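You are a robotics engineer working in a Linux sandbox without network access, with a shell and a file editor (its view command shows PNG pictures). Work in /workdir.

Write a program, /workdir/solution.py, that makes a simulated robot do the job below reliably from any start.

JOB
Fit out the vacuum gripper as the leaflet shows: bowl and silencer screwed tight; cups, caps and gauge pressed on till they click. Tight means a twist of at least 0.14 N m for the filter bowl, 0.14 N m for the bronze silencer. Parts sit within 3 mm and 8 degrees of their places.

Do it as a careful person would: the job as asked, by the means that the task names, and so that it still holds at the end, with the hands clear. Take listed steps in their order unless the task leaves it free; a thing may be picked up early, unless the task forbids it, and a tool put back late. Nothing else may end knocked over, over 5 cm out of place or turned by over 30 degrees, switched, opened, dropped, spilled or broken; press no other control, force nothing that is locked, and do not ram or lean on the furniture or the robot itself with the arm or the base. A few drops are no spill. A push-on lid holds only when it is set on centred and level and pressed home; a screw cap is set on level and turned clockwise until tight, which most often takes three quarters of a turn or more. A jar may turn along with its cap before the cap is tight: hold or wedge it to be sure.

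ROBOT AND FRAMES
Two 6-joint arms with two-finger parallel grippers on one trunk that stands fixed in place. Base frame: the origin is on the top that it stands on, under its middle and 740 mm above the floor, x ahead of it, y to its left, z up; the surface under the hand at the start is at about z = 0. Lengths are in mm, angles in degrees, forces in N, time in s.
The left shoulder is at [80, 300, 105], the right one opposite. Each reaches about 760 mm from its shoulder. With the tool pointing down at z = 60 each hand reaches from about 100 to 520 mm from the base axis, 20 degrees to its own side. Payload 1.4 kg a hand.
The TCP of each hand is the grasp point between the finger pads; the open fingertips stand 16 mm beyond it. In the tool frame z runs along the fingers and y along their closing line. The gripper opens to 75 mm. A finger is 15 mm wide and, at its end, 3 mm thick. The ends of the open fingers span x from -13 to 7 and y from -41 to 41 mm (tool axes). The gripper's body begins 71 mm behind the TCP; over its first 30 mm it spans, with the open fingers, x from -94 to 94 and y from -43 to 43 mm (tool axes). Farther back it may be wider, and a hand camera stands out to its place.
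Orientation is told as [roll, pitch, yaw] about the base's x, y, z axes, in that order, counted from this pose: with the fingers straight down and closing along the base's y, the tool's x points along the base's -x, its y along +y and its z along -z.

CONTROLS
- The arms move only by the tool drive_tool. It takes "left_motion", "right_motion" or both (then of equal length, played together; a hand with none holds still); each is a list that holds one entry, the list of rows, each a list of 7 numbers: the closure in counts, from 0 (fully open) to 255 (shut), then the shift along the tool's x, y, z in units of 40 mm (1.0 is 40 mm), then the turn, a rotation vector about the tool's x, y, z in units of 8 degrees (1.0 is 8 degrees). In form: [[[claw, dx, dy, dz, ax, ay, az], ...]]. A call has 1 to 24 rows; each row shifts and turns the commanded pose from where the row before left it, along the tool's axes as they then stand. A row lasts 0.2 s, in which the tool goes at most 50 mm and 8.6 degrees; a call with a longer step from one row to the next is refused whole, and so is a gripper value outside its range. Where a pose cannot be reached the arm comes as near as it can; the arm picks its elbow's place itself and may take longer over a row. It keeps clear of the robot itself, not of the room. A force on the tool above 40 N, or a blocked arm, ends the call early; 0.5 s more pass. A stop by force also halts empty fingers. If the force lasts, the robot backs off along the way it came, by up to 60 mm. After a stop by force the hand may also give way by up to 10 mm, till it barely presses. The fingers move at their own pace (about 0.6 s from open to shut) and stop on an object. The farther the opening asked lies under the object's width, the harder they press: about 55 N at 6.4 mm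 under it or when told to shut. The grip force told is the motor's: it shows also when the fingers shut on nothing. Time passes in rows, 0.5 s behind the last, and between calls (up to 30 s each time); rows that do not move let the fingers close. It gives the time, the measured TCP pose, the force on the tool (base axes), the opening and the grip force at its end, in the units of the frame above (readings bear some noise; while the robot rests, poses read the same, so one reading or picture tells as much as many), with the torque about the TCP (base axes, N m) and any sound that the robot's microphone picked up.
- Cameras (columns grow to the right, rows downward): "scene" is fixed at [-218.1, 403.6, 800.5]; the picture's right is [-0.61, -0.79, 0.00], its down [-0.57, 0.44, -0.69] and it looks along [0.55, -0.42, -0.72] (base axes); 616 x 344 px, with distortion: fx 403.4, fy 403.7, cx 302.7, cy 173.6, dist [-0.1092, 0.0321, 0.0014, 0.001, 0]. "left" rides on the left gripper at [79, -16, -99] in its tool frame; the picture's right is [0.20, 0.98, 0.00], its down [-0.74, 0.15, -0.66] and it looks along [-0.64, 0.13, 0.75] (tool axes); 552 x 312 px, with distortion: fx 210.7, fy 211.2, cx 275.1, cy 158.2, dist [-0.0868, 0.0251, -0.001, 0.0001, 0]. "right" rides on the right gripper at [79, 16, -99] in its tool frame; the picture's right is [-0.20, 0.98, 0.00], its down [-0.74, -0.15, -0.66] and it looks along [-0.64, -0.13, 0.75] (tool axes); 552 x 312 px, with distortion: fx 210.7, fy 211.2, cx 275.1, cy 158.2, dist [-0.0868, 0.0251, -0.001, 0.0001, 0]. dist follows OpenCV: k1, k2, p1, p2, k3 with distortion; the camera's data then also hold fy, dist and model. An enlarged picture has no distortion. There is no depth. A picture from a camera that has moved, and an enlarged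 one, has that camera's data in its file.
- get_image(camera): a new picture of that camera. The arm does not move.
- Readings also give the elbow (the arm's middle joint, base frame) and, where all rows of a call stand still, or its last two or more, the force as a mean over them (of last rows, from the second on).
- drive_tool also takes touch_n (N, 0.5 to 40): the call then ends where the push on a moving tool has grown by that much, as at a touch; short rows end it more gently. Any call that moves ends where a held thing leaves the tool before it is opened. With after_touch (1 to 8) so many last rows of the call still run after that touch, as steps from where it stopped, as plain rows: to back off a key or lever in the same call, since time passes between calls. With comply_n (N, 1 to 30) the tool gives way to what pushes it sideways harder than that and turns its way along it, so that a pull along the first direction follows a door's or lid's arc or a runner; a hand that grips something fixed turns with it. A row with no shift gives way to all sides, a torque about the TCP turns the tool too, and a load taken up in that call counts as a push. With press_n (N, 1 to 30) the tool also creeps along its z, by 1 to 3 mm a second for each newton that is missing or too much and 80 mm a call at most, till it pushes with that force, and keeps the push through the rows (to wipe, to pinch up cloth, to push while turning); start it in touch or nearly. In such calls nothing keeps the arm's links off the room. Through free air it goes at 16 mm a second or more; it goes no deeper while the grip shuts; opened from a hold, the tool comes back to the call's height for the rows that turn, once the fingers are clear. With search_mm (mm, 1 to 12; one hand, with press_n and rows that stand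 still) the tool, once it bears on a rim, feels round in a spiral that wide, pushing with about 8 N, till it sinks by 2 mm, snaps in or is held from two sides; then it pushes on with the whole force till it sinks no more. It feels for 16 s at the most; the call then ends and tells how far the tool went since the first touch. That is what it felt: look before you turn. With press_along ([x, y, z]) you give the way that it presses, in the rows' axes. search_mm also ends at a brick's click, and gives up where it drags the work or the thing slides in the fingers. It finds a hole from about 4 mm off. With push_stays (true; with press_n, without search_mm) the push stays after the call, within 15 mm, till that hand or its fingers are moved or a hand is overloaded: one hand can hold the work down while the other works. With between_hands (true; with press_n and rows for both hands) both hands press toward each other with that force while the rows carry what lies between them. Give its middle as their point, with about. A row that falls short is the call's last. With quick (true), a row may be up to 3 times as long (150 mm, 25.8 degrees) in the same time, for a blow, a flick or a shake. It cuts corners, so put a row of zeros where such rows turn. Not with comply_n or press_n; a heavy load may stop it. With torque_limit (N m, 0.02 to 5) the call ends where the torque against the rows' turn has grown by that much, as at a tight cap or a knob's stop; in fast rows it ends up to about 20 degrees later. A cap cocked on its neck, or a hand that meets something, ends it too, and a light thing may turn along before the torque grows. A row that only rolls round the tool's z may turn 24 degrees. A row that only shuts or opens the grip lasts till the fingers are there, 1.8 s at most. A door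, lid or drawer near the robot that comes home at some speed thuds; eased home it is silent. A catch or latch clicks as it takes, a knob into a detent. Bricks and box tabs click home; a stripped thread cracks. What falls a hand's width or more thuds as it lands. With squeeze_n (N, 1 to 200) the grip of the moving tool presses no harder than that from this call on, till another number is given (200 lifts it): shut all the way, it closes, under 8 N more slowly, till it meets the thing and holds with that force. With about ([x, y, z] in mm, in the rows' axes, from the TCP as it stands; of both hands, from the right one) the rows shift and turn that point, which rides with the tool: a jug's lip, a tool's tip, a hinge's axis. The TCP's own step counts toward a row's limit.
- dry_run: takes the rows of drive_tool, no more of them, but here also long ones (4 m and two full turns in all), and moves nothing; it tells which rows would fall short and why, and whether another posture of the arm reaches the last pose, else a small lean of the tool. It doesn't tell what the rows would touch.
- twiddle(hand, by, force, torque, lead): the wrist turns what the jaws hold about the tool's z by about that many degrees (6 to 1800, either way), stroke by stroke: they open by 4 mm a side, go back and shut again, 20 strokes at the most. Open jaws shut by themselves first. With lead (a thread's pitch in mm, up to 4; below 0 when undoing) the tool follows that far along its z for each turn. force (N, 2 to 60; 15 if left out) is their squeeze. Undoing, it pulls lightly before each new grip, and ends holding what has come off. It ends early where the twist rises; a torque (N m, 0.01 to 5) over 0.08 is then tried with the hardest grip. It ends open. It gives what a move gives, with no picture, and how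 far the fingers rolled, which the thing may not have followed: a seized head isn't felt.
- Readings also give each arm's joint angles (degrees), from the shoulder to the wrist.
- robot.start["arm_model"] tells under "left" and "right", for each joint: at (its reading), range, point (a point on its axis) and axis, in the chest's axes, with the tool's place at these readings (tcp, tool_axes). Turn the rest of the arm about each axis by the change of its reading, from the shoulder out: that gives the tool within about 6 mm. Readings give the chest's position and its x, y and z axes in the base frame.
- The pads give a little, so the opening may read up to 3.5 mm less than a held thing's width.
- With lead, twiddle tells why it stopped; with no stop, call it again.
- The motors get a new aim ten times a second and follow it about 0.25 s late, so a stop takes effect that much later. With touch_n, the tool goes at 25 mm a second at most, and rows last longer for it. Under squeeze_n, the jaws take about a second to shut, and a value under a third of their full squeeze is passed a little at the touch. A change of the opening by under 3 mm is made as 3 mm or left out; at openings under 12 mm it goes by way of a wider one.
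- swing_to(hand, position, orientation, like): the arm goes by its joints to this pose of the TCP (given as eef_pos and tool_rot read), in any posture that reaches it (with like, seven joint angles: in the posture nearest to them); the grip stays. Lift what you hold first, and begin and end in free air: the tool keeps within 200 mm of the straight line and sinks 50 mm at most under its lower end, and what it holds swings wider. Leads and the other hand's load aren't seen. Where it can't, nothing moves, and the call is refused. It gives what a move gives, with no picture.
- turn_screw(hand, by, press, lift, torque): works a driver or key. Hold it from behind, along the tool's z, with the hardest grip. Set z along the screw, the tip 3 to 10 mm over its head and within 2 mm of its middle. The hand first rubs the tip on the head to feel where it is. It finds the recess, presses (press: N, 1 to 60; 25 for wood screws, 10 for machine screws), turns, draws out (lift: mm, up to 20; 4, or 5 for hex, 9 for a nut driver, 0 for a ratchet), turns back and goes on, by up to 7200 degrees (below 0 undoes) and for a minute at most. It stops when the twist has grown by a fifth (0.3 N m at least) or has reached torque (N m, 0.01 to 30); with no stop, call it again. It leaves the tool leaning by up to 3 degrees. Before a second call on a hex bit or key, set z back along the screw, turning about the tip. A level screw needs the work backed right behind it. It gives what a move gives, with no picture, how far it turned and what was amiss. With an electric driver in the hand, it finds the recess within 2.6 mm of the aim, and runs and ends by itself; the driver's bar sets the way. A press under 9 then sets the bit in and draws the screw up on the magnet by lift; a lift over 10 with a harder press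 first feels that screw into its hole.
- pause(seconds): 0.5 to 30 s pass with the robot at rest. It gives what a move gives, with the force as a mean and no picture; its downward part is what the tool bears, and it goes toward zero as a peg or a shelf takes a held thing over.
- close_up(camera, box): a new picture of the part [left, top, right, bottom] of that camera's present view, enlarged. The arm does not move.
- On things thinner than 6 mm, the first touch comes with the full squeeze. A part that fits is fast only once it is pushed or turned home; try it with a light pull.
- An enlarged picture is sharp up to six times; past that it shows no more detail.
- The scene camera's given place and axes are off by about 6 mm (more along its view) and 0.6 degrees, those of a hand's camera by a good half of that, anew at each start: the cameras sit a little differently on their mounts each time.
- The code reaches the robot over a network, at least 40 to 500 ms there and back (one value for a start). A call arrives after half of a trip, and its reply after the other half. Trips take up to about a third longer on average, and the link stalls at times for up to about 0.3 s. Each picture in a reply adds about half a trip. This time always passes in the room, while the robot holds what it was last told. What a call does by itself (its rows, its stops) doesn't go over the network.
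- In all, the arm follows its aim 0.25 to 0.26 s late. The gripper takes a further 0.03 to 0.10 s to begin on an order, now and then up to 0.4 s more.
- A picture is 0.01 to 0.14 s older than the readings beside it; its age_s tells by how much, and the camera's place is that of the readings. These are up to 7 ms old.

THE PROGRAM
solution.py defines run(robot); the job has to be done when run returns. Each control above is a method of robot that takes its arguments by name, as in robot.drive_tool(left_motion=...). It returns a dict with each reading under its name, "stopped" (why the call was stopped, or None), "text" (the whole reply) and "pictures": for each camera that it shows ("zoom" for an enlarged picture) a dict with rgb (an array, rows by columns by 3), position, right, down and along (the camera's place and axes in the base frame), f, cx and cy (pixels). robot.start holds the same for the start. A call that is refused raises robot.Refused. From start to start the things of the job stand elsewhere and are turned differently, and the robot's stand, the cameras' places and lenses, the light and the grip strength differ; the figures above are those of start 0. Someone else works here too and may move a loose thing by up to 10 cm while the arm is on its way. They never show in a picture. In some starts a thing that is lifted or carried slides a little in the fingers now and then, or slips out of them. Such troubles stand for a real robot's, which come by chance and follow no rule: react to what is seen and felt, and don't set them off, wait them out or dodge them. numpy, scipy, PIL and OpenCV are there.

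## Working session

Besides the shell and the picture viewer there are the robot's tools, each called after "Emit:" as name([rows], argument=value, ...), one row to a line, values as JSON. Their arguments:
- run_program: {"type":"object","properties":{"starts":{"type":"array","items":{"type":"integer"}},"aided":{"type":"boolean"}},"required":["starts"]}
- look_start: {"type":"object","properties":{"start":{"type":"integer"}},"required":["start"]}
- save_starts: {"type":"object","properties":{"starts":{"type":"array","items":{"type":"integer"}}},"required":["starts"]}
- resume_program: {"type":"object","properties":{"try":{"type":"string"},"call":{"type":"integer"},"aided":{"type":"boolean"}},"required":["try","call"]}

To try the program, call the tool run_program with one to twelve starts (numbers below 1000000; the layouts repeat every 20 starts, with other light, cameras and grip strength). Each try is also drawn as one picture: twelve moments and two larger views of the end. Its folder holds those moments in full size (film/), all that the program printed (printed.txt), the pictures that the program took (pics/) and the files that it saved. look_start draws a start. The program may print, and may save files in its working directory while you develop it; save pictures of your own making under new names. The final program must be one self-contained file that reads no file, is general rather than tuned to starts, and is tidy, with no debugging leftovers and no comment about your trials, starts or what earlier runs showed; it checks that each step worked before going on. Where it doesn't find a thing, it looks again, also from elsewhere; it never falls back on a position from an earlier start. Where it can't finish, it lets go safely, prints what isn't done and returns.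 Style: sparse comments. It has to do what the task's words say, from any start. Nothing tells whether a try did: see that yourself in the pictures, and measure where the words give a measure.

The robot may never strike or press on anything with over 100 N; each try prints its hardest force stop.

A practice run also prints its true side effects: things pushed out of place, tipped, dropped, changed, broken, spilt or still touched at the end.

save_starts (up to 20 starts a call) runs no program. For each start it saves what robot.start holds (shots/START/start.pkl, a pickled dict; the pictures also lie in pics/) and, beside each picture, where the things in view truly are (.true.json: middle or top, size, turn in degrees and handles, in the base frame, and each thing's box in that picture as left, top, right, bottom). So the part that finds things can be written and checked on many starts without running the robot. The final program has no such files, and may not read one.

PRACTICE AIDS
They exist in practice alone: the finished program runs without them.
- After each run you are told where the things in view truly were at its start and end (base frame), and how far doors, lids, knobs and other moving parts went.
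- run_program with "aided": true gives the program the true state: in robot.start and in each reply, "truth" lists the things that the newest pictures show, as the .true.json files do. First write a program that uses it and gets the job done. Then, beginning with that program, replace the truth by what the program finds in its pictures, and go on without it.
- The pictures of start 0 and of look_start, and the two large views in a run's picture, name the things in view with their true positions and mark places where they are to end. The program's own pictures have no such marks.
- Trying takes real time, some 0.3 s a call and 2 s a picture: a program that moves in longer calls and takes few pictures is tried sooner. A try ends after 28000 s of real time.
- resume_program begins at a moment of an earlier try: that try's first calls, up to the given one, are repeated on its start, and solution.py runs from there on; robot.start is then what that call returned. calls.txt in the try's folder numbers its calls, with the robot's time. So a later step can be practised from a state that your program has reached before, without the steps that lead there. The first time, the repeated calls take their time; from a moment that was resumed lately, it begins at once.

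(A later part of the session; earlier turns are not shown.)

```bash
cd /workdir; cat src/c_vision.py src/d_arm.py
```

```text
# ---------------------------------------------------------------- pictures and edge fitting

def hidden(P, eye, things):
    """Which points are covered, seen from the eye, by things given as (shape, pose)."""
    ray = unit(eye - P)
    covered = np.zeros(len(P), bool)
    for shape, T in things:
        to = move(T, shape.centre) - P
        t = (to * ray).sum(1)
        i = np.flatnonzero(~covered & (t > -shape.bound) & ((to * to).sum(1) - t * t < shape.bound ** 2))
        if len(i):
            covered[i] = shape.blocks(move(inv(T), P[i]), unit(ray[i] @ inv(T)[:3, :3].T))
    return covered


def sample(image, u):
    flat = u.reshape(len(u), -1, 2).astype(np.float32)
    values = cv2.remap(image, flat[..., 0], flat[..., 1], cv2.INTER_LINEAR, borderMode=cv2.BORDER_REPLICATE)
    return values.reshape(u.shape[:-1] + image.shape[2:])


class View:
    """A picture; T is the camera's pose, at first as it was read."""
    BORDER = 160

    def __init__(self, picture):
        self.rgb = np.asarray(picture['rgb'], np.float32)
        self.f, self.middle = picture['f'], np.array([picture['cx'], picture['cy']])
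        axes = Rot.from_matrix(np.array([picture['right'], picture['down'], picture['along']]).T)
        self.T = pose(picture['position'], axes.as_matrix())
        self.size = np.array(self.rgb.shape[1::-1])
        self.masked = np.zeros(self.rgb.shape[:2], np.uint8)
        self.tone = np.sqrt(self.rgb / 255 + .01)
        self.smooth = cv2.GaussianBlur(self.tone, (0, 0), .7)
        self.grain = np.median(norm(self.smooth[:, 2:] - self.smooth[:, :-2], axis=2)) / 2
        self.edge_maps = None

    def pixel(self, Q):
        return Q[..., :2] / np.maximum(Q[..., 2:], 1) * self.f + self.middle

    def project(self, P):
        return self.pixel(move(inv(self.T), P))

    def ground(self, u, z):
        ray = np.concatenate([(u - self.middle) / self.f, np.ones(np.shape(u)[:-1] + (1,))], -1) @ self.T[:3, :3].T
        return self.T[:3, 3] + ray * (z - self.T[2, 3]) / np.minimum(ray[..., 2:], -1e-3)

    def shows(self, u):
        x, y = np.clip(u, 0, self.size - 1).astype(int).T
        return ((u > 2) & (u < self.size - 3)).all(1) & (self.masked[y, x] == 0)

    def hull(self, u, grow=0):
        mask = np.zeros_like(self.masked)
        corners = cv2.convexHull(np.round(np.clip(u, -1e4, 1e4)).astype(np.int32))
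        cv2.fillConvexPoly(mask, corners, 1)
        if grow:
            cv2.polylines(mask, [corners], True, 1, int(2 * grow))
        return mask

    def trace(self, M, P, D):
        """Pixels, edge normals and camera coordinates of edge points P with directions D under the pose M."""
        Q = move(M, P)
        u = self.pixel(Q)
        t = unit(self.pixel(Q + .05 * D @ M[:3, :3].T) - u)
        return u, np.c_[-t[:, 1], t[:, 0]], Q

    def nearest_edges(self, u, n, reach):
        s = np.arange(-reach - 1.5, reach + 1.6, .5)
        line = u[:, None] + s[:, None] * n[:, None]
        along = n[:, None, ::-1] * [1, -1]
        profile = sum(sample(self.smooth, line + k * along) for k in (-1.5, 0, 1.5)) / 3
        slope = norm(profile[:, 3:] - profile[:, :-3], axis=2) / 1.5
        a, b, c = slope[:, :-2], slope[:, 1:-1], slope[:, 2:]
        offset = (s[2:-3] + .25) + .25 * (a - c) / np.minimum(a - 2 * b + c, -1e-9)
        peak = (b >= a) & (b > c) & (b > max(.007, 1.7 * self.grain))
        strength = np.where(peak, np.minimum(b / .06, 1), 0)
        best = (np.sqrt(strength) * np.exp(-2 * np.minimum(abs(offset) / reach, 5) ** 2)).argmax(1)
        i = np.arange(len(u))
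        return np.where(peak[i, best], offset[i, best], 0), strength[i, best]

    def best_shifts(self, u, n, reach):
        """The shifts that lay the most edge points on edges of their direction, with their scores."""
        if self.edge_maps is None:
            soft = cv2.GaussianBlur(self.tone, (0, 0), 1.)
            gx, gy = cv2.Sobel(soft, cv2.CV_32F, 1, 0) / 8, cv2.Sobel(soft, cv2.CV_32F, 0, 1) / 8
            a, b = (gx * gx - gy * gy).sum(2), 2 * (gx * gy).sum(2)
            power, way = np.hypot(a, b), np.arctan2(b, a) / 2
            maps = [power / (power + .018 ** 2) * np.cos(way - k * np.pi / 8) ** 8 for k in range(8)]
            maps = [cv2.GaussianBlur(cv2.dilate(m, np.ones((2, 2))), (0, 0), 1.2) - .08 for m in maps]
            self.edge_maps = [np.pad(m * (self.masked == 0), self.BORDER) for m in maps]
        reach = int(min(reach, self.BORDER / 2 - 1))
        ways = np.round(np.arctan2(n[:, 1], n[:, 0]) * 8 / np.pi).astype(int) % 8
        near = ((u > -reach) & (u < self.size + reach)).all(1)
        total = np.zeros((2 * reach + 1,) * 2, np.float32)
        for (x, y), k in zip(np.round(u[near] + .5).astype(int) + self.BORDER - reach, ways[near]):
            total += self.edge_maps[k][y:y + 2 * reach + 1, x:x + 2 * reach + 1]
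        peaks = np.argwhere(total == cv2.dilate(total, np.ones((5, 5))))
        return [(total[y, x], np.array([x, y]) - reach) for y, x in peaks[np.argsort(-total[tuple(peaks.T)])[:4]]]


class Fit:
    """Fits a rigid set of things to the edges in a view.

    M takes the set's frame to the camera's. Each column of `freedom` is a twist in the
    set's frame (mm, degrees) of the size by which M may be wrong.
    """

    def __init__(self, view, things, M, freedom, covers=()):
        self.view, self.things, self.covers = view, things, list(covers)
        self.start, self.freedom = M, freedom
        self.x = np.zeros(freedom.shape[1])
        self.share = self.count = self.score = 0

    @property
    def M(self):
        return self.start @ twist(self.freedom @ self.x)

    def spread(self):
        return self.freedom @ inv(self.information) @ self.freedom.T

    def outline(self):
        eye = inv(self.M)[:3, 3]
        edges = []
        for shape, T in self.things:
            P, D = shape.edges(move(inv(T), eye))
            edges.append((move(T, P), D @ T[:3, :3].T))
        P, D = join(edges)
        Q = move(self.M, P)
        keep = (Q[:, 2] > 20) & (abs(self.view.pixel(Q) - self.view.size / 2) < self.view.size / 2 + 80).all(1)
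        keep[keep] = ~hidden(P[keep], eye, list(self.things) + self.covers)
        return P[keep], D[keep]

    def flow(self, P):
        """How the points' pixels change with x."""
        u = self.view.pixel(move(self.M, P))
        steps = [self.start @ twist(self.freedom @ (self.x + e)) for e in np.eye(len(self.x)) * 1e-3]
        return np.stack([self.view.pixel(move(M, P)) - u for M in steps], -1) * 1e3

    def guesses(self, spread=3., step=2.2):
        """Tries the ways in which the outline may deform, each with all shifts; the best come first."""
        P, D = self.outline()
        thin = slice(None, None, 1 + len(P) // 350)
        P, D = P[thin], D[thin]
        if len(P) < 12:
            return []
        flow = self.flow(P)
        shift = flow.mean(0)
        to_x = shift.T @ inv(shift @ shift.T + np.eye(2))
        still = np.eye(len(self.x)) - to_x @ shift
        _, sizes, modes = np.linalg.svd(((flow - shift) @ still).reshape(-1, len(self.x)), full_matrices=False)
        tries = np.zeros((1, len(self.x)))
        for size, mode in zip(sizes[:3] / np.sqrt(len(P)), modes @ still.T):
            n = min(int(.75 * spread * size / step), 3)
            tries = (tries[:, None] + np.arange(-n, n + 1)[:, None] * mode * .75 * spread / (n + .5)).reshape(-1, len(self.x))
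        reach = spread * norm(shift, 2) + 2
        found = []
        for x in self.x + tries:
            u, n, _ = self.view.trace(self.start @ twist(self.freedom @ x), P, D)
            found += [(score, x + to_x @ d) for score, d in self.view.best_shifts(u, n, reach)]
        distinct = []
        for _, x in sorted(found, key=lambda f: -f[0])[:60]:
            if all(np.sqrt(((flow @ (x - other)) ** 2).sum(1).mean()) > 3 for other in distinct):
                distinct.append(x)
        return distinct

    def solve(self, tries=5):
        """The best of the fits that grow from the first guesses."""
        fits = [self]
        for x in self.guesses()[:tries]:
            fits.append(Fit(self.view, self.things, self.start, self.freedom, self.covers))
            fits[-1].x = x
            fits[-1].refine()
        return max(fits, key=lambda fit: fit.score - fit.x @ fit.x / 4 if fit.count else -1e9)

    def refine(self, reaches=(6, 4, 3, 3, 2, 2)):
        for k, reach in enumerate(reaches):
            if k in (0, 2):
                outline = self.outline()
            u, n, _ = self.view.trace(self.M, *outline)
            seen = self.view.shows(u)
            if seen.sum() < 12:
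                self.share = self.count = self.score = 0
                return self
            gap, strength = self.view.nearest_edges(u[seen], n[seen], reach)
            J = (self.flow(outline[0][seen]) * n[seen, :, None]).sum(1)
            dx = np.zeros_like(self.x)
            for _ in range(6):
                w = strength / (1 + (4 * (gap - J @ dx) / reach) ** 2)
                self.information = J.T @ (J * w[:, None]) + np.eye(len(dx))
                dx = np.linalg.solve(self.information, J.T @ (w * gap) - self.x)
            self.x = self.x + dx
        hit = (strength > 0) & (abs(gap - J @ dx) < .8)
        self.count, self.share, self.score = hit.sum(), hit.mean(), np.sqrt(strength)[hit].sum()
        return self


def freedoms(shift, turn, about=(0, 0, 0), axes=np.eye(3)):
    """Twists along and around the given axes through a point; zero sizes are left out."""
    columns = [np.r_[s * a, 0, 0, 0] for s, a in zip(np.broadcast_to(shift, 3), axes.T) if s]
    columns += [np.r_[np.cross(about, np.radians(t * a)), t * a] for t, a in zip(np.broadcast_to(turn, 3), axes.T) if t]
    return np.array(columns).T


# ---------------------------------------------------------------- arms

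ROW_UNITS = np.array([40, 40, 40, 8, 8, 8])


class Trouble(Exception):
    pass


def hand_points(width):
    """Points on the outside of fingers, gripper body, wrist and camera, in the tool frame."""
    points = []
    for z, back, thick in [(16, -6, 3), (8, -12, 4.5), (0, -19, 6), (-11, -30, 8), (-22, -41, 13),
                           (-33, -54, 18), (-42, -75, 24), (-50, -97, 31), (-65, -97, 31)]:
        points += [(x, side * (width / 2 + t), z) for x in np.linspace(back, 7, 2 + int((7 - back) / 14))
                   for t in (0, thick) for side in (-1, 1)]
    points += [(x, y, z) for x in (-95, -60, -25, 10) for y in (-48, -16, 16, 48) for z in (-60, -90)]
    points += [(-44 + 33 * np.cos(t), 33 * np.sin(t), z) for t in np.arange(6) * np.pi / 3 for z in (-130, -180, -230)]
    points += [(x, y, z) for x, z in [(30, -112), (55, -108), (70, -104), (87, -89), (101, -106), (84, -122)]
               for y in (-30, 0, 30)]
    return np.array(points, float)


def clearance(tools, points, things):
    """Least distance of the points, carried by each tool pose, from the table and the things."""
    P = points @ tools[:, :3, :3].transpose(0, 2, 1) + tools[:, None, :3, 3]
    least = P[..., 2].min(1) + 8
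    for shape, T in things:
        near = norm(tools[:, :3, 3] - move(T, shape.centre), axis=1) < shape.bound + 270
        if near.any():
            least[near] = np.minimum(least[near], shape.distance(move(inv(T), P[near])).min(1))
    return least


class Chain:
    """Kinematics of one arm, for many postures at once."""

    def __init__(self, model, chest):
        used = [0, 1, 3, 4, 5, 6]
        self.rest, self.limits = np.array(model['at'])[used], np.array(model['range'])[used]
        self.points, self.axes = np.array(model['point'])[used] + chest, unit(np.array(model['axis'])[used])
        self.tool = pose(np.array(model['tcp']) + chest, Rot.from_matrix(np.array(model['tool_axes']).T).as_matrix())
        self.base = self.points[0] * [1, 1, 0]

    def forward(self, q):
        q = np.atleast_2d(q)
        T = np.tile(np.eye(4), (len(q), 1, 1))
        points, axes = [], []
        for point, axis, turn in zip(self.points, self.axes, (q - self.rest).T):
            points.append(T[:, :3, :3] @ point + T[:, :3, 3])
            axes.append(T[:, :3, :3] @ axis)
            step = np.tile(np.eye(4), (len(q), 1, 1))
            step[:, :3, :3] = spin(turn[:, None] * axis)
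            step[:, :3, 3] = point - step[:, :3, :3] @ point
            T = T @ step
        T = T @ self.tool
        axes, points = np.stack(axes, 1), np.stack(points, 1)
        return T, np.concatenate([np.cross(axes, T[:, None, :3, 3] - points), axes], 2).transpose(0, 2, 1)

    def inverse(self, T):
        """Postures for the tool poses, and the degrees they keep from the joints' ends."""
        T = np.reshape(T, (-1, 4, 4))
        q = np.tile(self.rest, (len(T), 1))
        wrist = T[:, :3, 3] + T[:, :3, :3] @ [-44, 0, -165] - self.base
        heading = np.degrees(np.arctan2(wrist[:, 1], wrist[:, 0]))
        q[:, 0] = heading * self.axes[0, 2]
        rest = self.forward(q)[0][:, :3, :3].transpose(0, 2, 1) @ T[:, :3, :3]
        roll = np.degrees(np.arctan2(rest[:, 1, 0] - rest[:, 0, 1], rest[:, 0, 0] + rest[:, 1, 1]))
        q[:, 5] += roll * np.sign(self.axes[5] @ self.tool[:3, 2])
        weight = np.array([1, 1, 1, 200, 200, 200])
        for _ in range(25):
            now, J = self.forward(q)
            turn = np.radians(spin_of(T[:, :3, :3] @ now[:, :3, :3].transpose(0, 2, 1)))
            error = np.c_[T[:, :3, 3] - now[:, :3, 3], turn] * weight
            if abs(error).max() < .01:
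                break
            Jt = (J * weight[:, None]).transpose(0, 2, 1)
            step = np.degrees(np.linalg.solve(Jt @ Jt.transpose(0, 2, 1) + 30 * np.eye(6), Jt @ error[..., None])[..., 0])
            q += step / np.maximum(abs(step).max(1, keepdims=True) / 20, 1)
        margin = np.minimum(q - self.limits[:, 0], self.limits[:, 1] - q).min(1)
        margin = np.minimum(margin, q[:, 2] - 2)
        return q, np.where(abs(error).max(1) < .5, margin, -90)


class Calibration:
    """What the readings get wrong, learnt from pictures.

    The state holds the manifold's place (x, y, yaw) and, for each arm, six joint offsets,
    the sag of three joints and the six errors of the camera's mount.
    """
    SLOTS = {'left': slice(3, 18), 'right': slice(18, 33)}

    def __init__(self):
        self.x = np.r_[0, 0, 0, 2 * ([0] * 6 + [.4, .9, .7] + [0] * 6)].astype(float)
        self.cov = np.diag(np.r_[12, 12, 1.5, 2 * ([1.2, 1.2, 1.5, 2.5, 2.5, 2.5] + [.4] * 3 + [3.5] * 3 + [.25] * 3)] ** 2)

    def manifold(self, x=None):
        x = self.x if x is None else x
        return pose((x[0], x[1], DECK), spin(Z * x[2]))

    def slopes(self, misfit, x):
        here = misfit(x)
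        return here, np.array([misfit(x + e) - here for e in np.eye(len(x)) * 1e-3]).T * 1e3

    def update(self, misfit, noise):
        x = self.x
        for _ in range(2):
            here, H = self.slopes(misfit, x)
            gain = self.cov @ H.T @ inv(H @ self.cov @ H.T + noise)
            x = self.x - gain @ (here + H @ (self.x - x))
        self.x, self.cov = x, self.cov - gain @ H @ self.cov


class Arm:
    def __init__(self, robot, side, calibration):
        self.robot, self.side, self.calibration = robot, side, calibration
        self.chain = Chain(robot.start['arm_model'][side], np.array(robot.start['chest position']))
        self.opening, self.held, self.hold = 75., None, None
        self.take(robot.start)
        self.command, self.free_lag = self.read, Z * 0
        self.nominal_mount = inv(self.read) @ View(robot.start['pictures'][side]).T

    def take(self, reply):
        self.reply = reply
        self.read = pose(reply[self.side + '_eef_pos'], tool_axes(*reply[self.side + '_tool_rot']))
        self.q = self.chain.inverse(self.read)[0][0]
        self.width = reply[self.side + '_width']
        self.force = np.array(reply[self.side + '_wrist_force'])
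        return reply

    def heading(self, point):
        return np.degrees(np.arctan2(*(point - self.chain.base)[1::-1]))

    def errors(self, x):
        return (self.calibration.x if x is None else x)[Calibration.SLOTS[self.side]]

    def joint_errors(self, q, x=None):
        e = self.errors(x)
        T, J = self.chain.forward(q)
        hand = T[:, :3, :3] @ [-44, 0, -130]
        lever = -(J[:, 2] + np.cross(J[:, 3:], hand[..., None], axis=1)[:, 2]) / 300
        return e[:6] + lever * np.r_[0, e[6:9], 0, 0]

    def true_tools(self, q, x=None):
        return self.chain.forward(q + self.joint_errors(q, x))[0]

    def tool(self, x=None):
        return self.true_tools(self.q, x)[0]

    def mount(self, x=None):
        return self.nominal_mount @ twist(self.errors(x)[9:])

    def postures(self, tools):
        """Joint readings that put the true tool at these poses, and their margins."""
        true, margin = self.chain.inverse(tools)
        q = true - self.joint_errors(true - self.joint_errors(true))
        room = np.minimum(q - self.chain.limits[:, 0], self.chain.limits[:, 1] - q).min(1)
        return q, np.where(margin > -90, room, -90)

    def look(self, zoom, point=None):
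        """A picture around a point of the tool frame, with the fingers masked."""
        whole = self.robot.start['pictures'][self.side]
        size = np.array(np.shape(whole['rgb'])[1::-1])
        Q = move(inv(self.mount()), Z * 16. if point is None else point)
        half = size / 2 / zoom
        middle = np.clip(Q[:2] / max(Q[2], 1) * whole['f'] + [whole['cx'], whole['cy']], half, size - half)
        box = [int(round(v)) for v in (*(middle - half), *(middle + half))]
        view = View(self.robot.close_up(camera=self.side, box=box)['pictures']['zoom'])
        view.T = self.tool() @ self.mount()
        for side in (-1, 1):
            finger = (FINGER + Y * self.width / 2) * [1, side, 1]
            view.masked |= view.hull(view.pixel(move(inv(self.mount()), finger)), view.f / 130)
        return view

    def rows(self, reads, start=None):
        start = self.chain.forward(self.q)[0][0] if start is None else start
        claw = float(np.clip(255 * (1 - self.opening / 75), 0, 255))
        steps = [twist_of(inv(a) @ b) for a, b in zip([start, *reads], reads)]
        return [[claw, *map(float, step / ROW_UNITS)] for step in steps]

    def drive(self, rows, **options):
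        """Plays the rows; True if all of them were done."""
        for i in range(0, len(rows), 24):
            reply = self.take(self.robot.drive_tool(**{self.side + '_motion': [rows[i:i + 24]]}, **options))
            if reply['stopped'] or 'out of reach' in reply['text']:
                self.command = self.read
                return False
            for row in rows[i:i + 24]:
                self.command = self.command @ twist(np.array(row[1:]) * ROW_UNITS)
        return True

    def lag(self):
        """How far the tool is from where it was sent; it grows with the push on it."""
        return self.read[:3, 3] - self.command[:3, 3]

    def wait(self, rows=1, **options):
        return self.drive(self.rows(self.chain.forward(np.tile(self.q, (rows, 1)))[0]), **options)

    def spread(self, opening, **options):
        self.opening = opening
        return self.wait(**options)

    def line(self, goal, step=12., turn=4., **options):
        start, end = self.chain.forward(np.vstack([self.q, self.postures(goal)[0]]))[0]
        way = twist_of(inv(start) @ end)
        n = int(max(norm(way[:3]) / step, norm(way[3:]) / turn)) + 1
        return self.drive(self.rows([blend(start, end, (i + 1) / n) for i in range(n)] + [end]), **options)

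    def settle(self, goal, within, slack, tries=4):
        """Corrects till the tool is within so many mm of the goal, sideways and in height."""
        for k in range(tries):
            error = goal[:3, 3] - self.tool()[:3, 3]
            if norm(error[:2]) < within and abs(error[2]) < slack and norm(twist_of(inv(self.tool()) @ goal)[3:]) < 1:
                break
            if not self.line(blend(self.tool(), goal, .7 if k else .9), 6., 2.):
                return False
        return True

    def foot(self, site):
        return (inv(site) @ self.tool() @ self.hold)[:3, 3]

    def steer(self, site, shift, step=5.):
        """Shifts the held part in the site's axes and brings its axis nearer to the site's."""
        T = self.tool() @ self.hold
        R = spin(.6 * spin_of(turn_onto(T[:3, 2], site[:3, 2]))) @ T[:3, :3]
        return self.line(pose(T[:3, 3] + site[:3, :3] @ shift, R) @ inv(self.hold), step)

    def pressed(self):
        return (self.lag() - self.free_lag)[2]

    def lower(self, site, height, give):
        """Steers the held part down over the site. False if the arm gives that many mm before the foot is at the height."""
        for _ in range(40):
            foot, pressed = self.foot(site), self.pressed()
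            if foot[2] < height:
                return True
            step = (give - pressed) / 2 if pressed > 4 else (foot[2] - height - 6) / 2
            if pressed > give or not self.steer(site, np.r_[-.6 * foot[:2] * (pressed < 4), -np.clip(step, 2.5, 8)]):
                break
        return False

    def unload(self, rise=0):
        """Takes the push off the tool by sending it to where it is."""
        goal = shifted(self.read, Z * rise - self.free_lag)
        n = int(norm(goal[:3, 3] - self.command[:3, 3]) / 10) + 1
        self.drive(self.rows([blend(self.command, goal, (i + 1) / n) for i in range(n)] + [goal], self.command))

    def rise(self, height, step=12.):
        """Straight up, leaning the tool where the wrist would not allow that."""
        self.line(self.true_tools(self.raised(self.q, height))[0], step)

    def raised(self, q, height):
        T = shifted(self.true_tools(q)[0], Z * height)
        outward = unit((T[:3, 3] - self.chain.base) * [1, 1, 0])
        leaned = [pose(T[:3, 3], spin(np.cross(outward, Z) * lean) @ T[:3, :3]) for lean in range(0, 50, 3)]
        postures, margin = self.postures(np.array(leaned))
        return postures[np.argmax(margin > 2)] if margin.max() > 2 else q

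    def path(self, corners, pace):
        """Postures along straight lines in joint space, a row's length apart and eased at both ends."""
        dense = np.vstack([np.linspace(a, b, 40) for a, b in zip(corners, corners[1:])])
        T = self.chain.forward(dense)[0]
        turns = norm(spin_of(T[:-1, :3, :3].transpose(0, 2, 1) @ T[1:, :3, :3]), axis=1)
        length = np.r_[0, np.cumsum(np.maximum(norm(np.diff(T[:, :3, 3], axis=0), axis=1) / pace, turns / 7.5) + 1e-6)]
        n = int(length[-1]) + 3
        steps = np.minimum(1, np.minimum(np.arange(1, n + 1) / 2, np.arange(n, 0, -1) / 3))
        at = np.cumsum(steps) / steps.sum() * length[-1]
        return np.array([np.interp(at, length, joint) for joint in dense.T]).T

    def allowed(self, postures):
        some = postures[np.linspace(0, len(postures) - 1, min(24, len(postures))).round().astype(int)]
        reply = self.robot.dry_run(**{self.side + '_motion': [self.rows(self.chain.forward(some)[0])]})
        return 'would fall short' not in reply['text']

    def route(self, goal, points, things, pace=32.):
        """A way through free air to the goal posture, or None."""
        ends = clearance(self.true_tools(np.array([self.q, goal])), points, things).min()
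        heights = (0, 30, 60, 100, 140)
        ups, downs = ([self.raised(q, h) if h else q for h in heights] for q in (self.q, goal))
        high = np.r_[(self.q[0] + goal[0]) / 2, 5, 75, 70, 90, (self.q[5] + goal[5]) / 2]
        ways = [[ups[i], downs[j]] for i, j in sorted(np.ndindex(5, 5), key=sum)]
        ways += [[up, high, down] for up, down in zip(ups, downs)]
        ways += [[up, np.r_[up[0], high[1:5], up[5]], np.r_[down[0], high[1:5], down[5]], down] for up, down in zip(ups, downs)]
        for wanted in (25, 12):
            for way in ways:
                corners = [self.q, *way, goal]
                tools = self.true_tools(self.path(corners, 10.))
                from_ends = np.minimum(norm(tools[:, :3, 3] - tools[0, :3, 3], axis=1), norm(tools[:, :3, 3] - tools[-1, :3, 3], axis=1))
                if (clearance(tools, points, things) > np.minimum(wanted, min(ends, 12) - 3 + from_ends / 5)).all():
                    path = self.path(corners, pace)
                    if self.allowed(path):
                        return path
        return None

    def follow(self, path):
        return self.drive(self.rows(self.chain.forward(path)[0]))
```

```bash
cd /workdir; cat src/e_job.py; cat dev/head.py
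```

```text
# ---------------------------------------------------------------- the work

PARKED = np.array([-45, -5, 88, 72, 90, 0.])
LEANS = (0, 7, 14, 21, 28)
HARD = 60
ROBOT = [(post(42, 0, 200, 1), pose((60, y, 0))) for y in (-300, 300)] + [(post(45, 0, 600, 1), pose())]


def turned(T, hold):
    """Tool poses that put a thing held at `hold` at T, turned about its axis in steps of ten degrees."""
    return np.array([T @ pose(R=spin(Z * turn)) @ inv(hold) for turn in range(0, 360, 10)])


class Part:
    def __init__(self, kind, T):
        self.kind, self.T = kind, T
        self.fitted = False

    @property
    def centre(self):
        return move(self.T, self.kind.shape.centre)


class Fingers:
    centre, bound = Z * 0, 0

    def __init__(self, width):
        self.width = width

    def edges(self, eye):
        return finger_outline(self.width)


class Bench:
    def __init__(self, robot):
        self.robot = robot
        self.calibration = Calibration()
        self.arms = [Arm(robot, side, self.calibration) for side in ('left', 'right')]
        self.loose, self.fitted, self.fixtures = [], [], []

    def assembly(self):
        return MANIFOLD + [(part.kind.shape, part.T) for part in self.fitted]

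    def obstacles(self, but=None):
        W = self.calibration.manifold()
        return (ROBOT + self.fixtures + [(shape, W @ T) for shape, T in self.assembly()]
                + [(part.kind.shape, part.T) for part in self.loose if part is not but])

    def hand(self, arm):
        if arm.held is None:
            return hand_points(arm.opening)
        return np.vstack([hand_points(arm.width), move(arm.hold, arm.held.kind.points)])

    def travel(self, arm, goal):
        path = arm.route(goal, self.hand(arm), self.obstacles())
        if path is None:
            raise Trouble('no free way')
        if not arm.follow(path):
            raise Trouble('stopped on the way')

    def park(self, arm):
        if abs(arm.q - PARKED).max() > 8:
            self.travel(arm, PARKED)

    def go(self, arm, tool):
        for other in self.arms:
            if other is not arm:
                self.park(other)
        self.travel(arm, arm.postures(tool)[0][0])

    # ------------------------------------------------------------ seeing with a hand camera

    def sight_fingers(self, arm):
        view = arm.look(2, Z * 2.)
        view.masked[:] = 0
        fit = Fit(view, [(Fingers(arm.width), pose())], inv(arm.mount()), freedoms(3.5, .25, arm.mount()[:3, 3])).solve()
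        if fit.share > .6:
            N = freedoms(.4, .1)
            self.calibration.update(lambda x: twist_of(arm.mount(x) @ fit.M), N @ N.T + 4 * fit.spread())

    def sight_manifold(self, arm, zoom=1.4, point=None):
        """Takes a picture and returns it with the manifold's pose in the camera's frame, or with None."""
        known = self.calibration
        view = arm.look(zoom, point)
        M = inv(view.T) @ known.manifold()
        covers = [(part.kind.shape, inv(known.manifold()) @ part.T) for part in self.loose]
        if arm.held:
            covers.append((arm.held.kind.shape, inv(known.manifold()) @ arm.tool() @ arm.hold))

        def misfit(x, M):
            return twist_of(inv(M) @ inv(arm.tool(x) @ arm.mount(x)) @ known.manifold(x))

        H, N = known.slopes(lambda x: misfit(x, M), known.x)[1], freedoms(1.5, .3, inv(M)[:3, 3])
        fit = Fit(view, self.assembly(), M, np.linalg.cholesky(H @ known.cov @ H.T + N @ N.T), covers).solve(2)
        self.note('manifold', view, fit)
        if fit.share < .5 or fit.count < 150:
            return view, None
        N = freedoms(.5, .12, inv(fit.M)[:3, 3])
        known.update(lambda x: misfit(x, fit.M), N @ N.T + 9 * fit.spread())
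        return view, fit.M

    def sight_loose(self, arm, part, zoom, spread):
        shape = part.kind.shape
        view = arm.look(zoom, move(inv(arm.tool()), part.centre))
        covers = [(s, inv(part.T) @ T) for s, T in self.obstacles(part)]
        free = freedoms([spread, spread, 2.5], .5, shape.centre, part.T[:3, :3].T)
        fit = Fit(view, [(shape, pose())], inv(view.T) @ part.T, free, covers).solve()
        self.note('loose', view, fit)
        if fit.share < .5:
            return False
        part.T = shifted(part.T, move(view.T @ fit.M, shape.centre) - part.centre)
        return True

    def sight_held(self, arm):
        shape = arm.held.kind.shape
        view = arm.look(np.clip(110 / shape.bound / 1.6, 2.4, 4.5), move(arm.hold, shape.centre))
        free = freedoms([1.5, .8, 2], [1, 3, 0], move(inv(arm.hold), Z * 8.), arm.hold[:3, :3].T)
        closing = arm.hold[1, :3]
        squashed = pose(R=np.eye(3) - np.outer(closing, closing) * max(0, 1 - (arm.width + 3.4) / arm.held.kind.width))
        fit = Fit(view, [(shape, squashed)], inv(arm.mount()) @ arm.hold, free).solve()
        self.note('held', view, fit)
        if fit.share < .45:
            return False
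        arm.hold = arm.mount() @ fit.M
        return True

    def learn_arm(self, arm):
        W = self.calibration.manifold()
        side = np.sign(arm.chain.base[1])
        target = move(W, Y * 50 * side)
        for k, (roll, lean) in enumerate([(0, 15), (-60 * side, 10), (50 * side, 10)]):
            R = tool_axes(0, -lean, arm.heading(target) + roll)
            self.go(arm, pose(target + R @ unit(arm.mount()[:3, 3]) * 110, R))
            if k == 0:
                self.sight_fingers(arm)
            self.sight_manifold(arm)

    # ------------------------------------------------------------ planning

    def rate(self, arm, tools, rise, points, things):
        """A cost for each tool pose, low where it and the pose above it are roomy and well in reach."""
        both = np.vstack([tools, pose(Z * rise) @ tools])
        q, margin = arm.postures(both)
        room = np.full(len(both), -1.)
        room[margin > 1] = clearance(both[margin > 1], points, things)
        cost = 40 / np.maximum(room - 1.5, .01) + 30 / np.maximum(margin - 1, .01) + abs(q[:, 5]) / 100
        return cost.reshape(2, -1).max(0)

    def grasps(self, arm, part, tools):
        things = self.obstacles(part)
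        cost = self.rate(arm, tools, part.kind.grip + 18, hand_points(part.kind.opening), things)
        for i in np.flatnonzero(cost < HARD):
            eye = (tools[i] @ arm.mount())[:3, 3]
            cost[i] += 6 * hidden(move(part.T, part.kind.points[::3]), eye, things).mean()
        return cost

    def mountings(self, arm, kind, place, hold):
        tools = turned(self.calibration.manifold() @ pose((*place, kind.seat)), hold)
        cost = self.rate(arm, tools, kind.clear - kind.seat + 10, hand_points(kind.width + 10), self.obstacles())
        return cost, tools

    def spots(self, part, arms, count=10):
        """Free places on the table within reach of these arms, the best first."""
        grid = np.array([(x, y, 0.) for x in range(120, 460, 20) for y in range(-400, 401, 20)])
        things = self.obstacles(part)
        room = np.min([shape.distance(move(inv(T), grid + Z * z)) for shape, T in things for z in (8, 30)], 0)
        reach = np.max([abs(norm(grid - arm.chain.base, axis=1) - 300) for arm in arms], 0)
        merit = np.minimum(room, 90) - np.maximum(reach - 70, 0) / 2 - norm(grid - part.centre, axis=1) / 40
        chosen = []
        for i in np.argsort(-merit):
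            if room[i] > part.kind.width / 2 + 14 and all(norm(grid[i] - other) > 35 for other in chosen):
                chosen.append(grid[i])
            if len(chosen) == count:
                break
        return chosen

    def plan(self, part, place):
        """The cheapest way of a standing part to its place: cost, arm, grasp, and a stop on the table or None."""
        kind = part.kind
        picks, mounts = {}, {}
        for arm in self.arms:
            for lean in LEANS:
                tools = turned(part.T, kind.hold(lean))
                cost = self.grasps(arm, part, tools)
                picks[arm, lean] = cost.min() + (lean / 18) ** 2, tools[cost.argmin()]
                mounts[arm, lean] = self.mountings(arm, kind, place, kind.hold(lean))[0].min() + (lean / (3 if kind.lead else 9)) ** 2
        ways = [(picks[key][0] + mounts[key], key[0], picks[key][1], None) for key in picks]
        first, second = min(picks, key=lambda key: picks[key][0]), min(mounts, key=mounts.get)
        if kind is not GAUGE and min(way[0] for way in ways) > picks[first][0] + mounts[second] + 12:
            for spot in self.spots(part, (first[0], second[0])):
                cost = 10 + picks[first][0] + mounts[second]
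                for arm, lean in (first, second):
                    cost += self.rate(arm, turned(pose(spot), kind.hold(lean)), kind.grip + 18,
                                      hand_points(kind.opening), self.obstacles(part)).min() / 2
                ways.append((cost, first[0], picks[first][1], spot))
        return min(ways, key=lambda way: way[0])

    # ------------------------------------------------------------ handling

    def pick(self, arm, part, tool):
        kind = part.kind
        hold = inv(tool) @ part.T
        arm.opening = kind.opening
        self.go(arm, shifted(tool, Z * (kind.grip + 18)))
        if not self.sight_loose(arm, part, 2.2, 7):
            raise Trouble('part is not where it was')
        arm.settle(shifted(part.T @ inv(hold), Z * (kind.grip + 10)), 3, 10, 1)
        if not arm.line(part.T @ inv(hold), 6):
            raise Trouble('stopped over the part')
        self.sight_loose(arm, part, 3, 1.5)
        arm.settle(part.T @ inv(hold), 1.5, 2, 3)
        arm.spread(0, squeeze_n=kind.squeeze)
        arm.hold = inv(arm.tool()) @ part.T
        arm.hold[1, 3] -= move(arm.hold, kind.shape.centre)[1]
        print('   grip', arm.width, arm.reply[arm.side + '_grip_force'], twist_of(inv(hold) @ arm.hold))
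        arm.held = part
        self.loose.remove(part)
        arm.rise(30, 8)
        before = arm.hold
        self.sight_held(arm)
        print('   held', arm.width, twist_of(inv(before) @ arm.hold))

    def let_go(self, arm):
        part = arm.held
        arm.spread(part.kind.width + 12, squeeze_n=200)
        arm.held = None
        arm.rise(part.kind.grip + 14, 8)

    def set_down(self, arm, spot):
        part = arm.held
        tools = turned(pose(spot), arm.hold)
        tool = tools[self.rate(arm, tools, part.kind.grip + 14, hand_points(part.kind.width + 12), self.obstacles()).argmin()]
        self.go(arm, shifted(tool, Z * 18))
        arm.free_lag = arm.lag()
        arm.lower(pose(spot), -8, 7)
        arm.unload()
        part.T = pose((*arm.foot(np.eye(4))[:2], 0))
        self.loose.append(part)
        self.let_go(arm)

    def carry(self, arm, place):
        kind = arm.held.kind
        cost, tools = self.mountings(arm, kind, place, arm.hold)
        self.go(arm, shifted(tools[cost.argmin()], Z * (kind.clear - kind.seat + 12)))

    def aim(self, arm, place, height, aside=(0, 0)):
        """Brings the held part's foot over its place; returns that place as this arm sees it."""
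        for _ in range(4):
            view, M = self.sight_manifold(arm, 1.5)
            site = (self.calibration.manifold() if M is None else arm.tool() @ arm.mount() @ M) @ pose((*place, 0)) @ pose((*aside, 0))
            error = arm.foot(site) - Z * height
            print('   aim', error)
            if M is not None and norm(error[:2]) < 2.5 and -2.5 < error[2] < 5:
                break
            arm.steer(site, -.9 * error)
        for _ in range(6):
            error = arm.foot(site) - Z * height
            if norm(error[:2]) < .7 and -2 < error[2] < 3:
                break
            arm.steer(site, -.7 * error)
        arm.free_lag = arm.lag()
        return site

    def enter(self, arm, place):
        kind = arm.held.kind
        for attempt in range(8):
            aside = min(max(attempt - 1, 0), 1) * 1.1 * np.array([np.cos(attempt * 2.4), np.sin(attempt * 2.4)])
            site = self.aim(arm, place, kind.clear + 3.5, aside)
            if arm.lower(site, kind.entry - 3.5, 28 if kind is CUP else 9):
                return site
            print('   blocked', arm.foot(site))
            arm.unload(kind.clear + 4 - arm.foot(site)[2])
            self.sight_held(arm)
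        raise Trouble('it does not go on')
import pickle, time, traceback, os, glob
np.set_printoptions(suppress=True,linewidth=200,precision=1)
class Spy:
    def __init__(s,r): s.r=r; s.start=r.start; s.Refused=r.Refused; s.log=[]; s.n=0; s.truth=r.start.get('truth'); s.t=0
    def __getattr__(s,name):
        f=getattr(s.r,name)
        def call(**k):
            r=f(**k); s.n+=1; s.t=r.get('time_s',s.t)
            if r.get('truth'): s.truth=r['truth']
            s.log.append((name,k,{a:b for a,b in r.items() if a not in('pictures','truth')}))
            x=[l for l in r['text'].split('\n') if l and not l.startswith(('left_','right_','chest','time_s','left joints','right joints','the right tool went','the left tool went','truth')) and name not in('close_up','dry_run')]
            if x: print(f'      [{s.n}] {name}:',' | '.join(x)[:520])
            return r
        return call
def note(self,what,view,fit):
    n=self.robot.n
    print(f'      [{n}] {what} {fit.share:.2f} {fit.count}',fit.freedom@fit.x if VERBOSE else '') if VERBOSE or fit.share<.6 else 0
    im=(255*(view.rgb[:,:,::-1]/255)**.7).astype(np.uint8);im=cv2.resize(im,None,fx=1.5,fy=1.5,interpolation=cv2.INTER_CUBIC)
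    u,_,_=view.trace(fit.M,*fit.outline())
    for x,y in u[view.shows(u)]: cv2.circle(im,(int((x+.5)*12-4),int((y+.5)*12-4)),5,(255,0,255),-1,cv2.LINE_AA,3)
    cv2.putText(im,f'{n} {what} {fit.share:.2f} {fit.count}',(3,16),0,.55,(0,255,255),2);cv2.imwrite(f'n{n:04d}_{what}.jpg',im)
    self.robot.log.append(('note',dict(n=n,what=what,T=view.T,M=fit.M,start=fit.start,freedom=fit.freedom,share=fit.share,count=fit.count,width=[a.width for a in self.arms]),{}))
Bench.note=note
VERBOSE=True
NAMES={'blanking cap':CAP,'filter element':ELEMENT,'filter bowl':BOWL,'ejector cartridge':CARTRIDGE,'bronze silencer':SILENCER,'vacuum gauge':GAUGE,'spacer sleeve':SLEEVE,'suction cup':CUP}
def save(b,tag):
    P=lambda p:(KINDS.index(p.kind),p.T)
    pickle.dump(dict(n=b.robot.n,x=b.calibration.x,cov=b.calibration.cov,loose=[P(p) for p in b.loose],fitted=[P(p) for p in b.fitted],fix=[(s.centre-s.half,s.centre+s.half,T) for s,T in b.fixtures],
      arms=[(a.opening,a.held and P(a.held),a.hold,a.reply_now(),a.nominal_mount,a.command) for a in b.arms],start={k:v for k,v in b.robot.start.items() if k!='truth'}),open(f'state_{tag}.pkl','wb'))
    print('saved',tag,'at call',b.robot.n,'t',b.robot.t)
Arm.reply_now=lambda a:{k:v for k,v in a.reply.items() if k not in('pictures','truth')}
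def restore(robot,path):
    d=pickle.load(open('/workdir/runs/'+path,'rb'));robot.start=d['start'];robot.n=d['n'];b=Bench(robot);b.calibration.x,b.calibration.cov=d['x'],d['cov']
    P=lambda p:Part(KINDS[p[0]],p[1])
    b.loose=[P(p) for p in d['loose']];b.fitted=[P(p) for p in d['fitted']];b.fixtures=[(Box(l,h),T) for l,h,T in d['fix']]
    for a,(o,h,H,r,m,*c) in zip(b.arms,d['arms']): a.opening,a.held,a.hold=o,h and P(h),H;a.take(r);a.command=a.read if len(c)==0 else c[0]
    return b
def from_truth(robot):
    b=Bench(robot);b.calibration.x[:3]=(333,50,1);truth=robot.start['truth'];truth=truth['things'] if isinstance(truth,dict) else truth
    for t in truth:
        c=np.array(t['centre'])
        if 'stand' in t['name']: b.fixtures.append((Box((-50,-22,0),(50,22,34)),pose((c[0],c[1],0),spin(Z*t['yaw']))))
        elif t['name'] in NAMES:
            k=NAMES[t['name']]
            b.loose.append(Part(k,pose((c[0],c[1],t['foot_top_z'][0])) if not t['tilt'] else pose(c,spin(Z*t['yaw'])@spin(X*90))@pose(-k.shape.centre)))
    b.fixtures.append((Box((0,-210,0),(10,210,320)),pose((502,-62,0),spin(Z*3)@spin(Y*30))))
    return b
def run(robot):
    robot=Spy(robot)
    try: main(robot)
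    except Exception: traceback.print_exc(file=__import__('sys').stdout)
    pickle.dump(robot.log,open('log.pkl','wb'))
def nearest(b,kind,xy): return min([p for p in b.loose if p.kind is kind],key=lambda p:norm(p.centre[:2]-xy))
def fetch(b,part,place):
    while True:
        t=time.time();c,arm,tool,spot=b.plan(part,place);print(part.kind.name,'plan',round(c,1),arm.side,'lean',round(angle(tool[:3,2],-Z)),spot,'cpu',round(time.time()-t,1))
        b.pick(arm,part,tool)
        if spot is None: b.carry(arm,place);return arm
        b.set_down(arm,spot)
def state(arm,site,tag=''):
    now=inv(site)@arm.tool()@arm.hold;print('   ',tag,'foot',now[:3,3],'lean',np.degrees(now[:2,2]),'F',arm.force,'tq',np.array(arm.reply[arm.side+'_torque'])*100,'lag',arm.lag(),'w',arm.width,'t',arm.reply['time_s'])
    return now
def check(b,arm,place):
    b.sight_held(arm);v,M=b.sight_manifold(arm,1.5);site=arm.tool()@arm.mount()@M@pose((*place,0));state(arm,site,'seen');return site
def leave(b,arm,site,place):
    p=arm.held;k=p.kind;p.T=pose((*place,arm.foot(site)[2]));b.let_go(arm);v,M=b.sight_manifold(arm,1.5)
    v=arm.look(3,move(arm.mount()@M@p.T,k.shape.centre));f=Fit(v,[(k.shape,pose())],M@p.T,freedoms([.7,.7,3],[1,1,0]),[(s,inv(p.T)@T) for s,T in b.assembly()]).solve();b.note('fitted',v,f)
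    print('   result',twist_of(inv(M)@f.M)-(*place,0,0,0,0));p.T[2,3]=(inv(M)@f.M)[2,3];b.fitted.append(p);save(b,str(len(b.fitted)))
def push(b,arm,site,most=33):
    for i in range(18):
        arm.steer(site,-Z*6);state(arm,site,'push')
        if 'snap' in arm.reply['text'] or 'click' in arm.reply['text'] or arm.force[2]>most: break
```

```bash
cd /workdir; cat dev/x7.py; cat runs/015_start21/printed.txt | cut -c1-900; cat dev/x6.py; cat dev/util.py
```

```text
def main(robot):
    b=restore(robot,'014_start21/state_bowlon.pkl');L,R=b.arms;arm=L;arm.free_lag=Z*3
    site=check(b,arm,FILTER);arm.unload();state(arm,site)
    for k in range(3):
        r=arm.take(robot.twiddle(hand='left',by=360,force=20,torque=.25,lead=2));print(r['text']);arm.command=arm.read;state(arm,site,'tw')
        v,M=b.sight_manifold(arm,1.5);arm.look(3,move(arm.hold,BOWL.shape.centre))
        if 'tight' in r['text'] or r['stopped']: break
    arm.rise(35);v,M=b.sight_manifold(arm,1.5);arm.look(3,move(arm.mount()@M,np.array([*FILTER,22])))
      [394] held 0.75 165 [-0.   0.   0.   0.1  0.1  0. ]
      [395] manifold 0.84 719 [ 0.2 -0.1 -1.7  0.1  0.2 -0. ]
    seen foot [-0.9  0.5  8.6] lean [-0.1 -0.2] F [ 0.7 -0.4  7.9] tq [17.  5. -2.] lag [-0.7  0.9 12.5] w 40.0 t 492.4
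     foot [-0.7  0.7  9.3] lean [-0.4 -0.2] F [ 2.2 -0.5  4. ] tq [ 8.  9. -4.] lag [0.1 0.2 3.7] w 40.0 t 496.4
      [397] twiddle: fingers rolled: 117.0 | strokes: 5
time_s: 563.0
left_eef_pos: [332.4, 166.7, 89.1]
left_tool_rot: [1.6, 1.4, -151.3]
left_wrist_force: [0.4, 0.1, 0.3]
left_mean force: [0.7, -0.37, 0.15]
left_torque: [0.0, -0.04, 0.05]
left_width: 75.0
left_grip_force: 0.0
left_joint angles: [33.8, 0.5, 0.0, 112.5, 64.9, 90.5, -117.5]
left_elbow: [78.9, 288.0, 368.9]
right_eef_pos: [266.2, -509.9, 222.9]
right_tool_rot: [0.1, -25.2, -45.3]
right_wrist_force: [-0.5, -0.4, -0.5]
right_mean force: [-0.01, -0.11, -0.02]
right_torque: [-0.01, -0.03, 0.0]
right_width: 53.0
right_grip_force: 0.2
right_joint angles: [-45.6, -5.1, 0.0, 87.7, 72.2, 89.8, -0.3]
right_elbow: [58.0, -297.2, 367.8]
chest position: [0.1, 0.0, 105.0]
chest axes: [[1.0, 0.0, 0.0], [0.0, 1.0, 0.0], [0.0, 0.0, 1.0]]
fingers rolled: 117.0
strokes: 5
    tw foot [-1.  -0.7  7.4] lean [-1.7 -1.1] F [0.4 0.1 0.3] tq [ 0. -4.  5.] lag [0. 0. 0.] w 75.0 t 563.0
      [398] manifold 0.71 815 [ 1.3 -0.3  2.  -0.2  0.  -0.2]
      [400] twiddle: fingers rolled: 3.0 | strokes: 3
time_s: 630.4
left_eef_pos: [329.4, 165.6, 82.1]
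left_tool_rot: [0.8, 1.4, -151.9]
left_wrist_force: [1.1, -1.4, 1.2]
left_mean force: [1.31, -1.01, 0.71]
left_torque: [0.02, 0.02, 0.08]
left_width: 75.0
left_grip_force: 0.0
left_joint angles: [34.4, 1.0, 0.0, 113.7, 64.0, 90.8, -117.5]
left_elbow: [80.0, 286.2, 369.1]
right_eef_pos: [266.1, -509.8, 223.0]
right_tool_rot: [0.1, -25.2, -45.3]
right_wrist_force: [-0.3, -0.6, 0.4]
right_mean force: [0.18, 0.09, 0.3]
right_torque: [-0.02, -0.01, -0.02]
right_width: 53.0
right_grip_force: 0.1
right_joint angles: [-45.6, -5.1, 0.0, 87.7, 72.2, 89.7, -0.3]
right_elbow: [57.0, -297.1, 368.0]
chest position: [0.1, 0.0, 105.0]
chest axes: [[1.0, 0.0, 0.0], [0.0, 1.0, 0.0], [0.0, 0.0, 1.0]]
fingers rolled: 3.0
strokes: 3
    tw foot [-4.3 -1.1  0.2] lean [-1.4 -1.9] F [ 1.1 -1.4  1.2] tq [2. 2. 8.] lag [0. 0. 0.] w 75.0 t 630.4
      [401] manifold 0.75 683 [ 0.6  0.   1.6 -0.  -0.  -0.1]
      [403] twiddle: fingers rolled: 3.0 | strokes: 3
time_s: 700.1
left_eef_pos: [326.4, 163.5, 74.9]
left_tool_rot: [0.2, 1.7, -152.8]
left_wrist_force: [1.2, -0.1, -0.5]
left_mean force: [0.7, 0.09, 0.44]
left_torque: [0.04, 0.05, 0.02]
left_width: 75.0
left_grip_force: 0.0
left_joint angles: [35.4, 1.3, 0.0, 115.1, 62.6, 91.4, -117.3]
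left_elbow: [81.1, 284.9, 368.9]
right_eef_pos: [266.0, -509.6, 223.1]
right_tool_rot: [0.1, -25.2, -45.3]
right_wrist_force: [0.9, -0.3, -0.3]
right_mean force: [0.18, 0.09, -0.06]
right_torque: [-0.03, -0.01, -0.01]
right_width: 53.0
right_grip_force: 0.0
right_joint angles: [-45.6, -5.2, 0.0, 87.7, 72.2, 89.7, -0.3]
right_elbow: [57.0, -297.1, 368.0]
chest position: [0.1, 0.0, 105.0]
chest axes: [[1.0, 0.0, 0.0], [0.0, 1.0, 0.0], [0.0, 0.0, 1.0]]
fingers rolled: 3.0
strokes: 3
    tw foot [-7.4 -2.6 -7.2] lean [-1.4 -2.5] F [ 1.2 -0.1 -0.5] tq [4. 5. 2.] lag [0. 0. 0.] w 75.0 t 700.1
      [404] manifold 0.67 598 [-0.2 -0.3  1.1 -0.2  0.3 -0.3]
      [407] manifold 0.78 1140 [ 0.1 -0.2  1.5 -0.4  0.1  0. ]
def main(robot):
    b=restore(robot,'009_start21/state_caps.pkl');L,R=b.arms
    def put(kind,xy,place):
        arm=fetch(b,nearest(b,kind,xy),place);site=b.enter(arm,place);state(arm,site,'in')
        if kind.push:
            if kind is CUP: arm.spread(0,squeeze_n=40)
            push(b,arm,site)
        else:
            arm.lower(site,kind.seat+1,12);state(arm,site,'down')
        arm.unload();state(arm,site,'unloaded');site=check(b,arm,place);leave(b,arm,site,place)
    put(ELEMENT,(460,-208),FILTER)
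    put(CARTRIDGE,(156,-20),PORT)
    put(GAUGE,(389,-232),FITTING)
    put(SLEEVE,(233,211),STEMS[3])
    put(CUP,(231,125),STEMS[3])
    save(b,'five')
    arm=fetch(b,nearest(b,BOWL,(348,-344)),FILTER);site=b.aim(arm,FILTER,BOWL.clear+4);save(b,'bowl')
    arm.lower(site,13,8);site=b.aim(arm,FILTER,13);arm.lower(site,-3,10);state(arm,site,'down');check(b,arm,FILTER);save(b,'bowlon')
import pickle, json, glob, os, time, sys
np.set_printoptions(suppress=True,linewidth=200,precision=2)
def show(view,fits=(),k=2,crop=None,pts=None,gamma=.8):
    im=(255*(view.rgb[:,:,::-1]/255)**gamma).astype(np.uint8)
    im=cv2.resize(im,None,fx=k,fy=k,interpolation=cv2.INTER_CUBIC)
    U=[]
    for f in fits:
        u,n,_=view.trace(f.M,*f.outline());U.append(u[view.shows(u)])
    if pts is not None: U.append(pts)
    for j,u in enumerate(U):
        for x,y in u:
            if abs(x)<5000 and abs(y)<5000: cv2.circle(im,(int((x+.5)*k*8-4),int((y+.5)*k*8-4)),7,[(0,255,0),(255,0,255),(0,255,255)][j%3],-1,cv2.LINE_AA,3)
    if crop is not None:
        x,y,w,h=crop;im=cv2.getRectSubPix(im,(w,h),(float(x*k),float(y*k)))
    return im
def mosaic(ims,n,name='pics/a.png',scale=1):
    h=max(i.shape[0] for i in ims);w=max(i.shape[1] for i in ims)
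    ims=[np.pad(i,((0,h-i.shape[0]),(0,w-i.shape[1]),(0,0))) for i in ims]
    ims+= [ims[0]*0]*(-len(ims)%n)
    m=np.vstack([np.hstack(ims[i:i+n]) for i in range(0,len(ims),n)])
    if scale!=1: m=cv2.resize(m,None,fx=scale,fy=scale,interpolation=cv2.INTER_AREA)
    cv2.imwrite(name,m)
def label(im,t):
    im=np.ascontiguousarray(im);cv2.putText(im,t,(3,14),0,.45,(0,0,0),3);cv2.putText(im,t,(3,14),0,.45,(255,255,255),1);return im
def load(run,call,cam='zoom'):
    b=f'{run}/pics/{call:03d}_{cam}';j=json.load(open(b+'.json'));j['rgb']=cv2.imread(b+'.png')[:,:,::-1];return View(j)
def zooms(run):
    return sorted(int(os.path.basename(f).split('_')[0]) for f in glob.glob(run+'/pics/*_zoom.png'))
```

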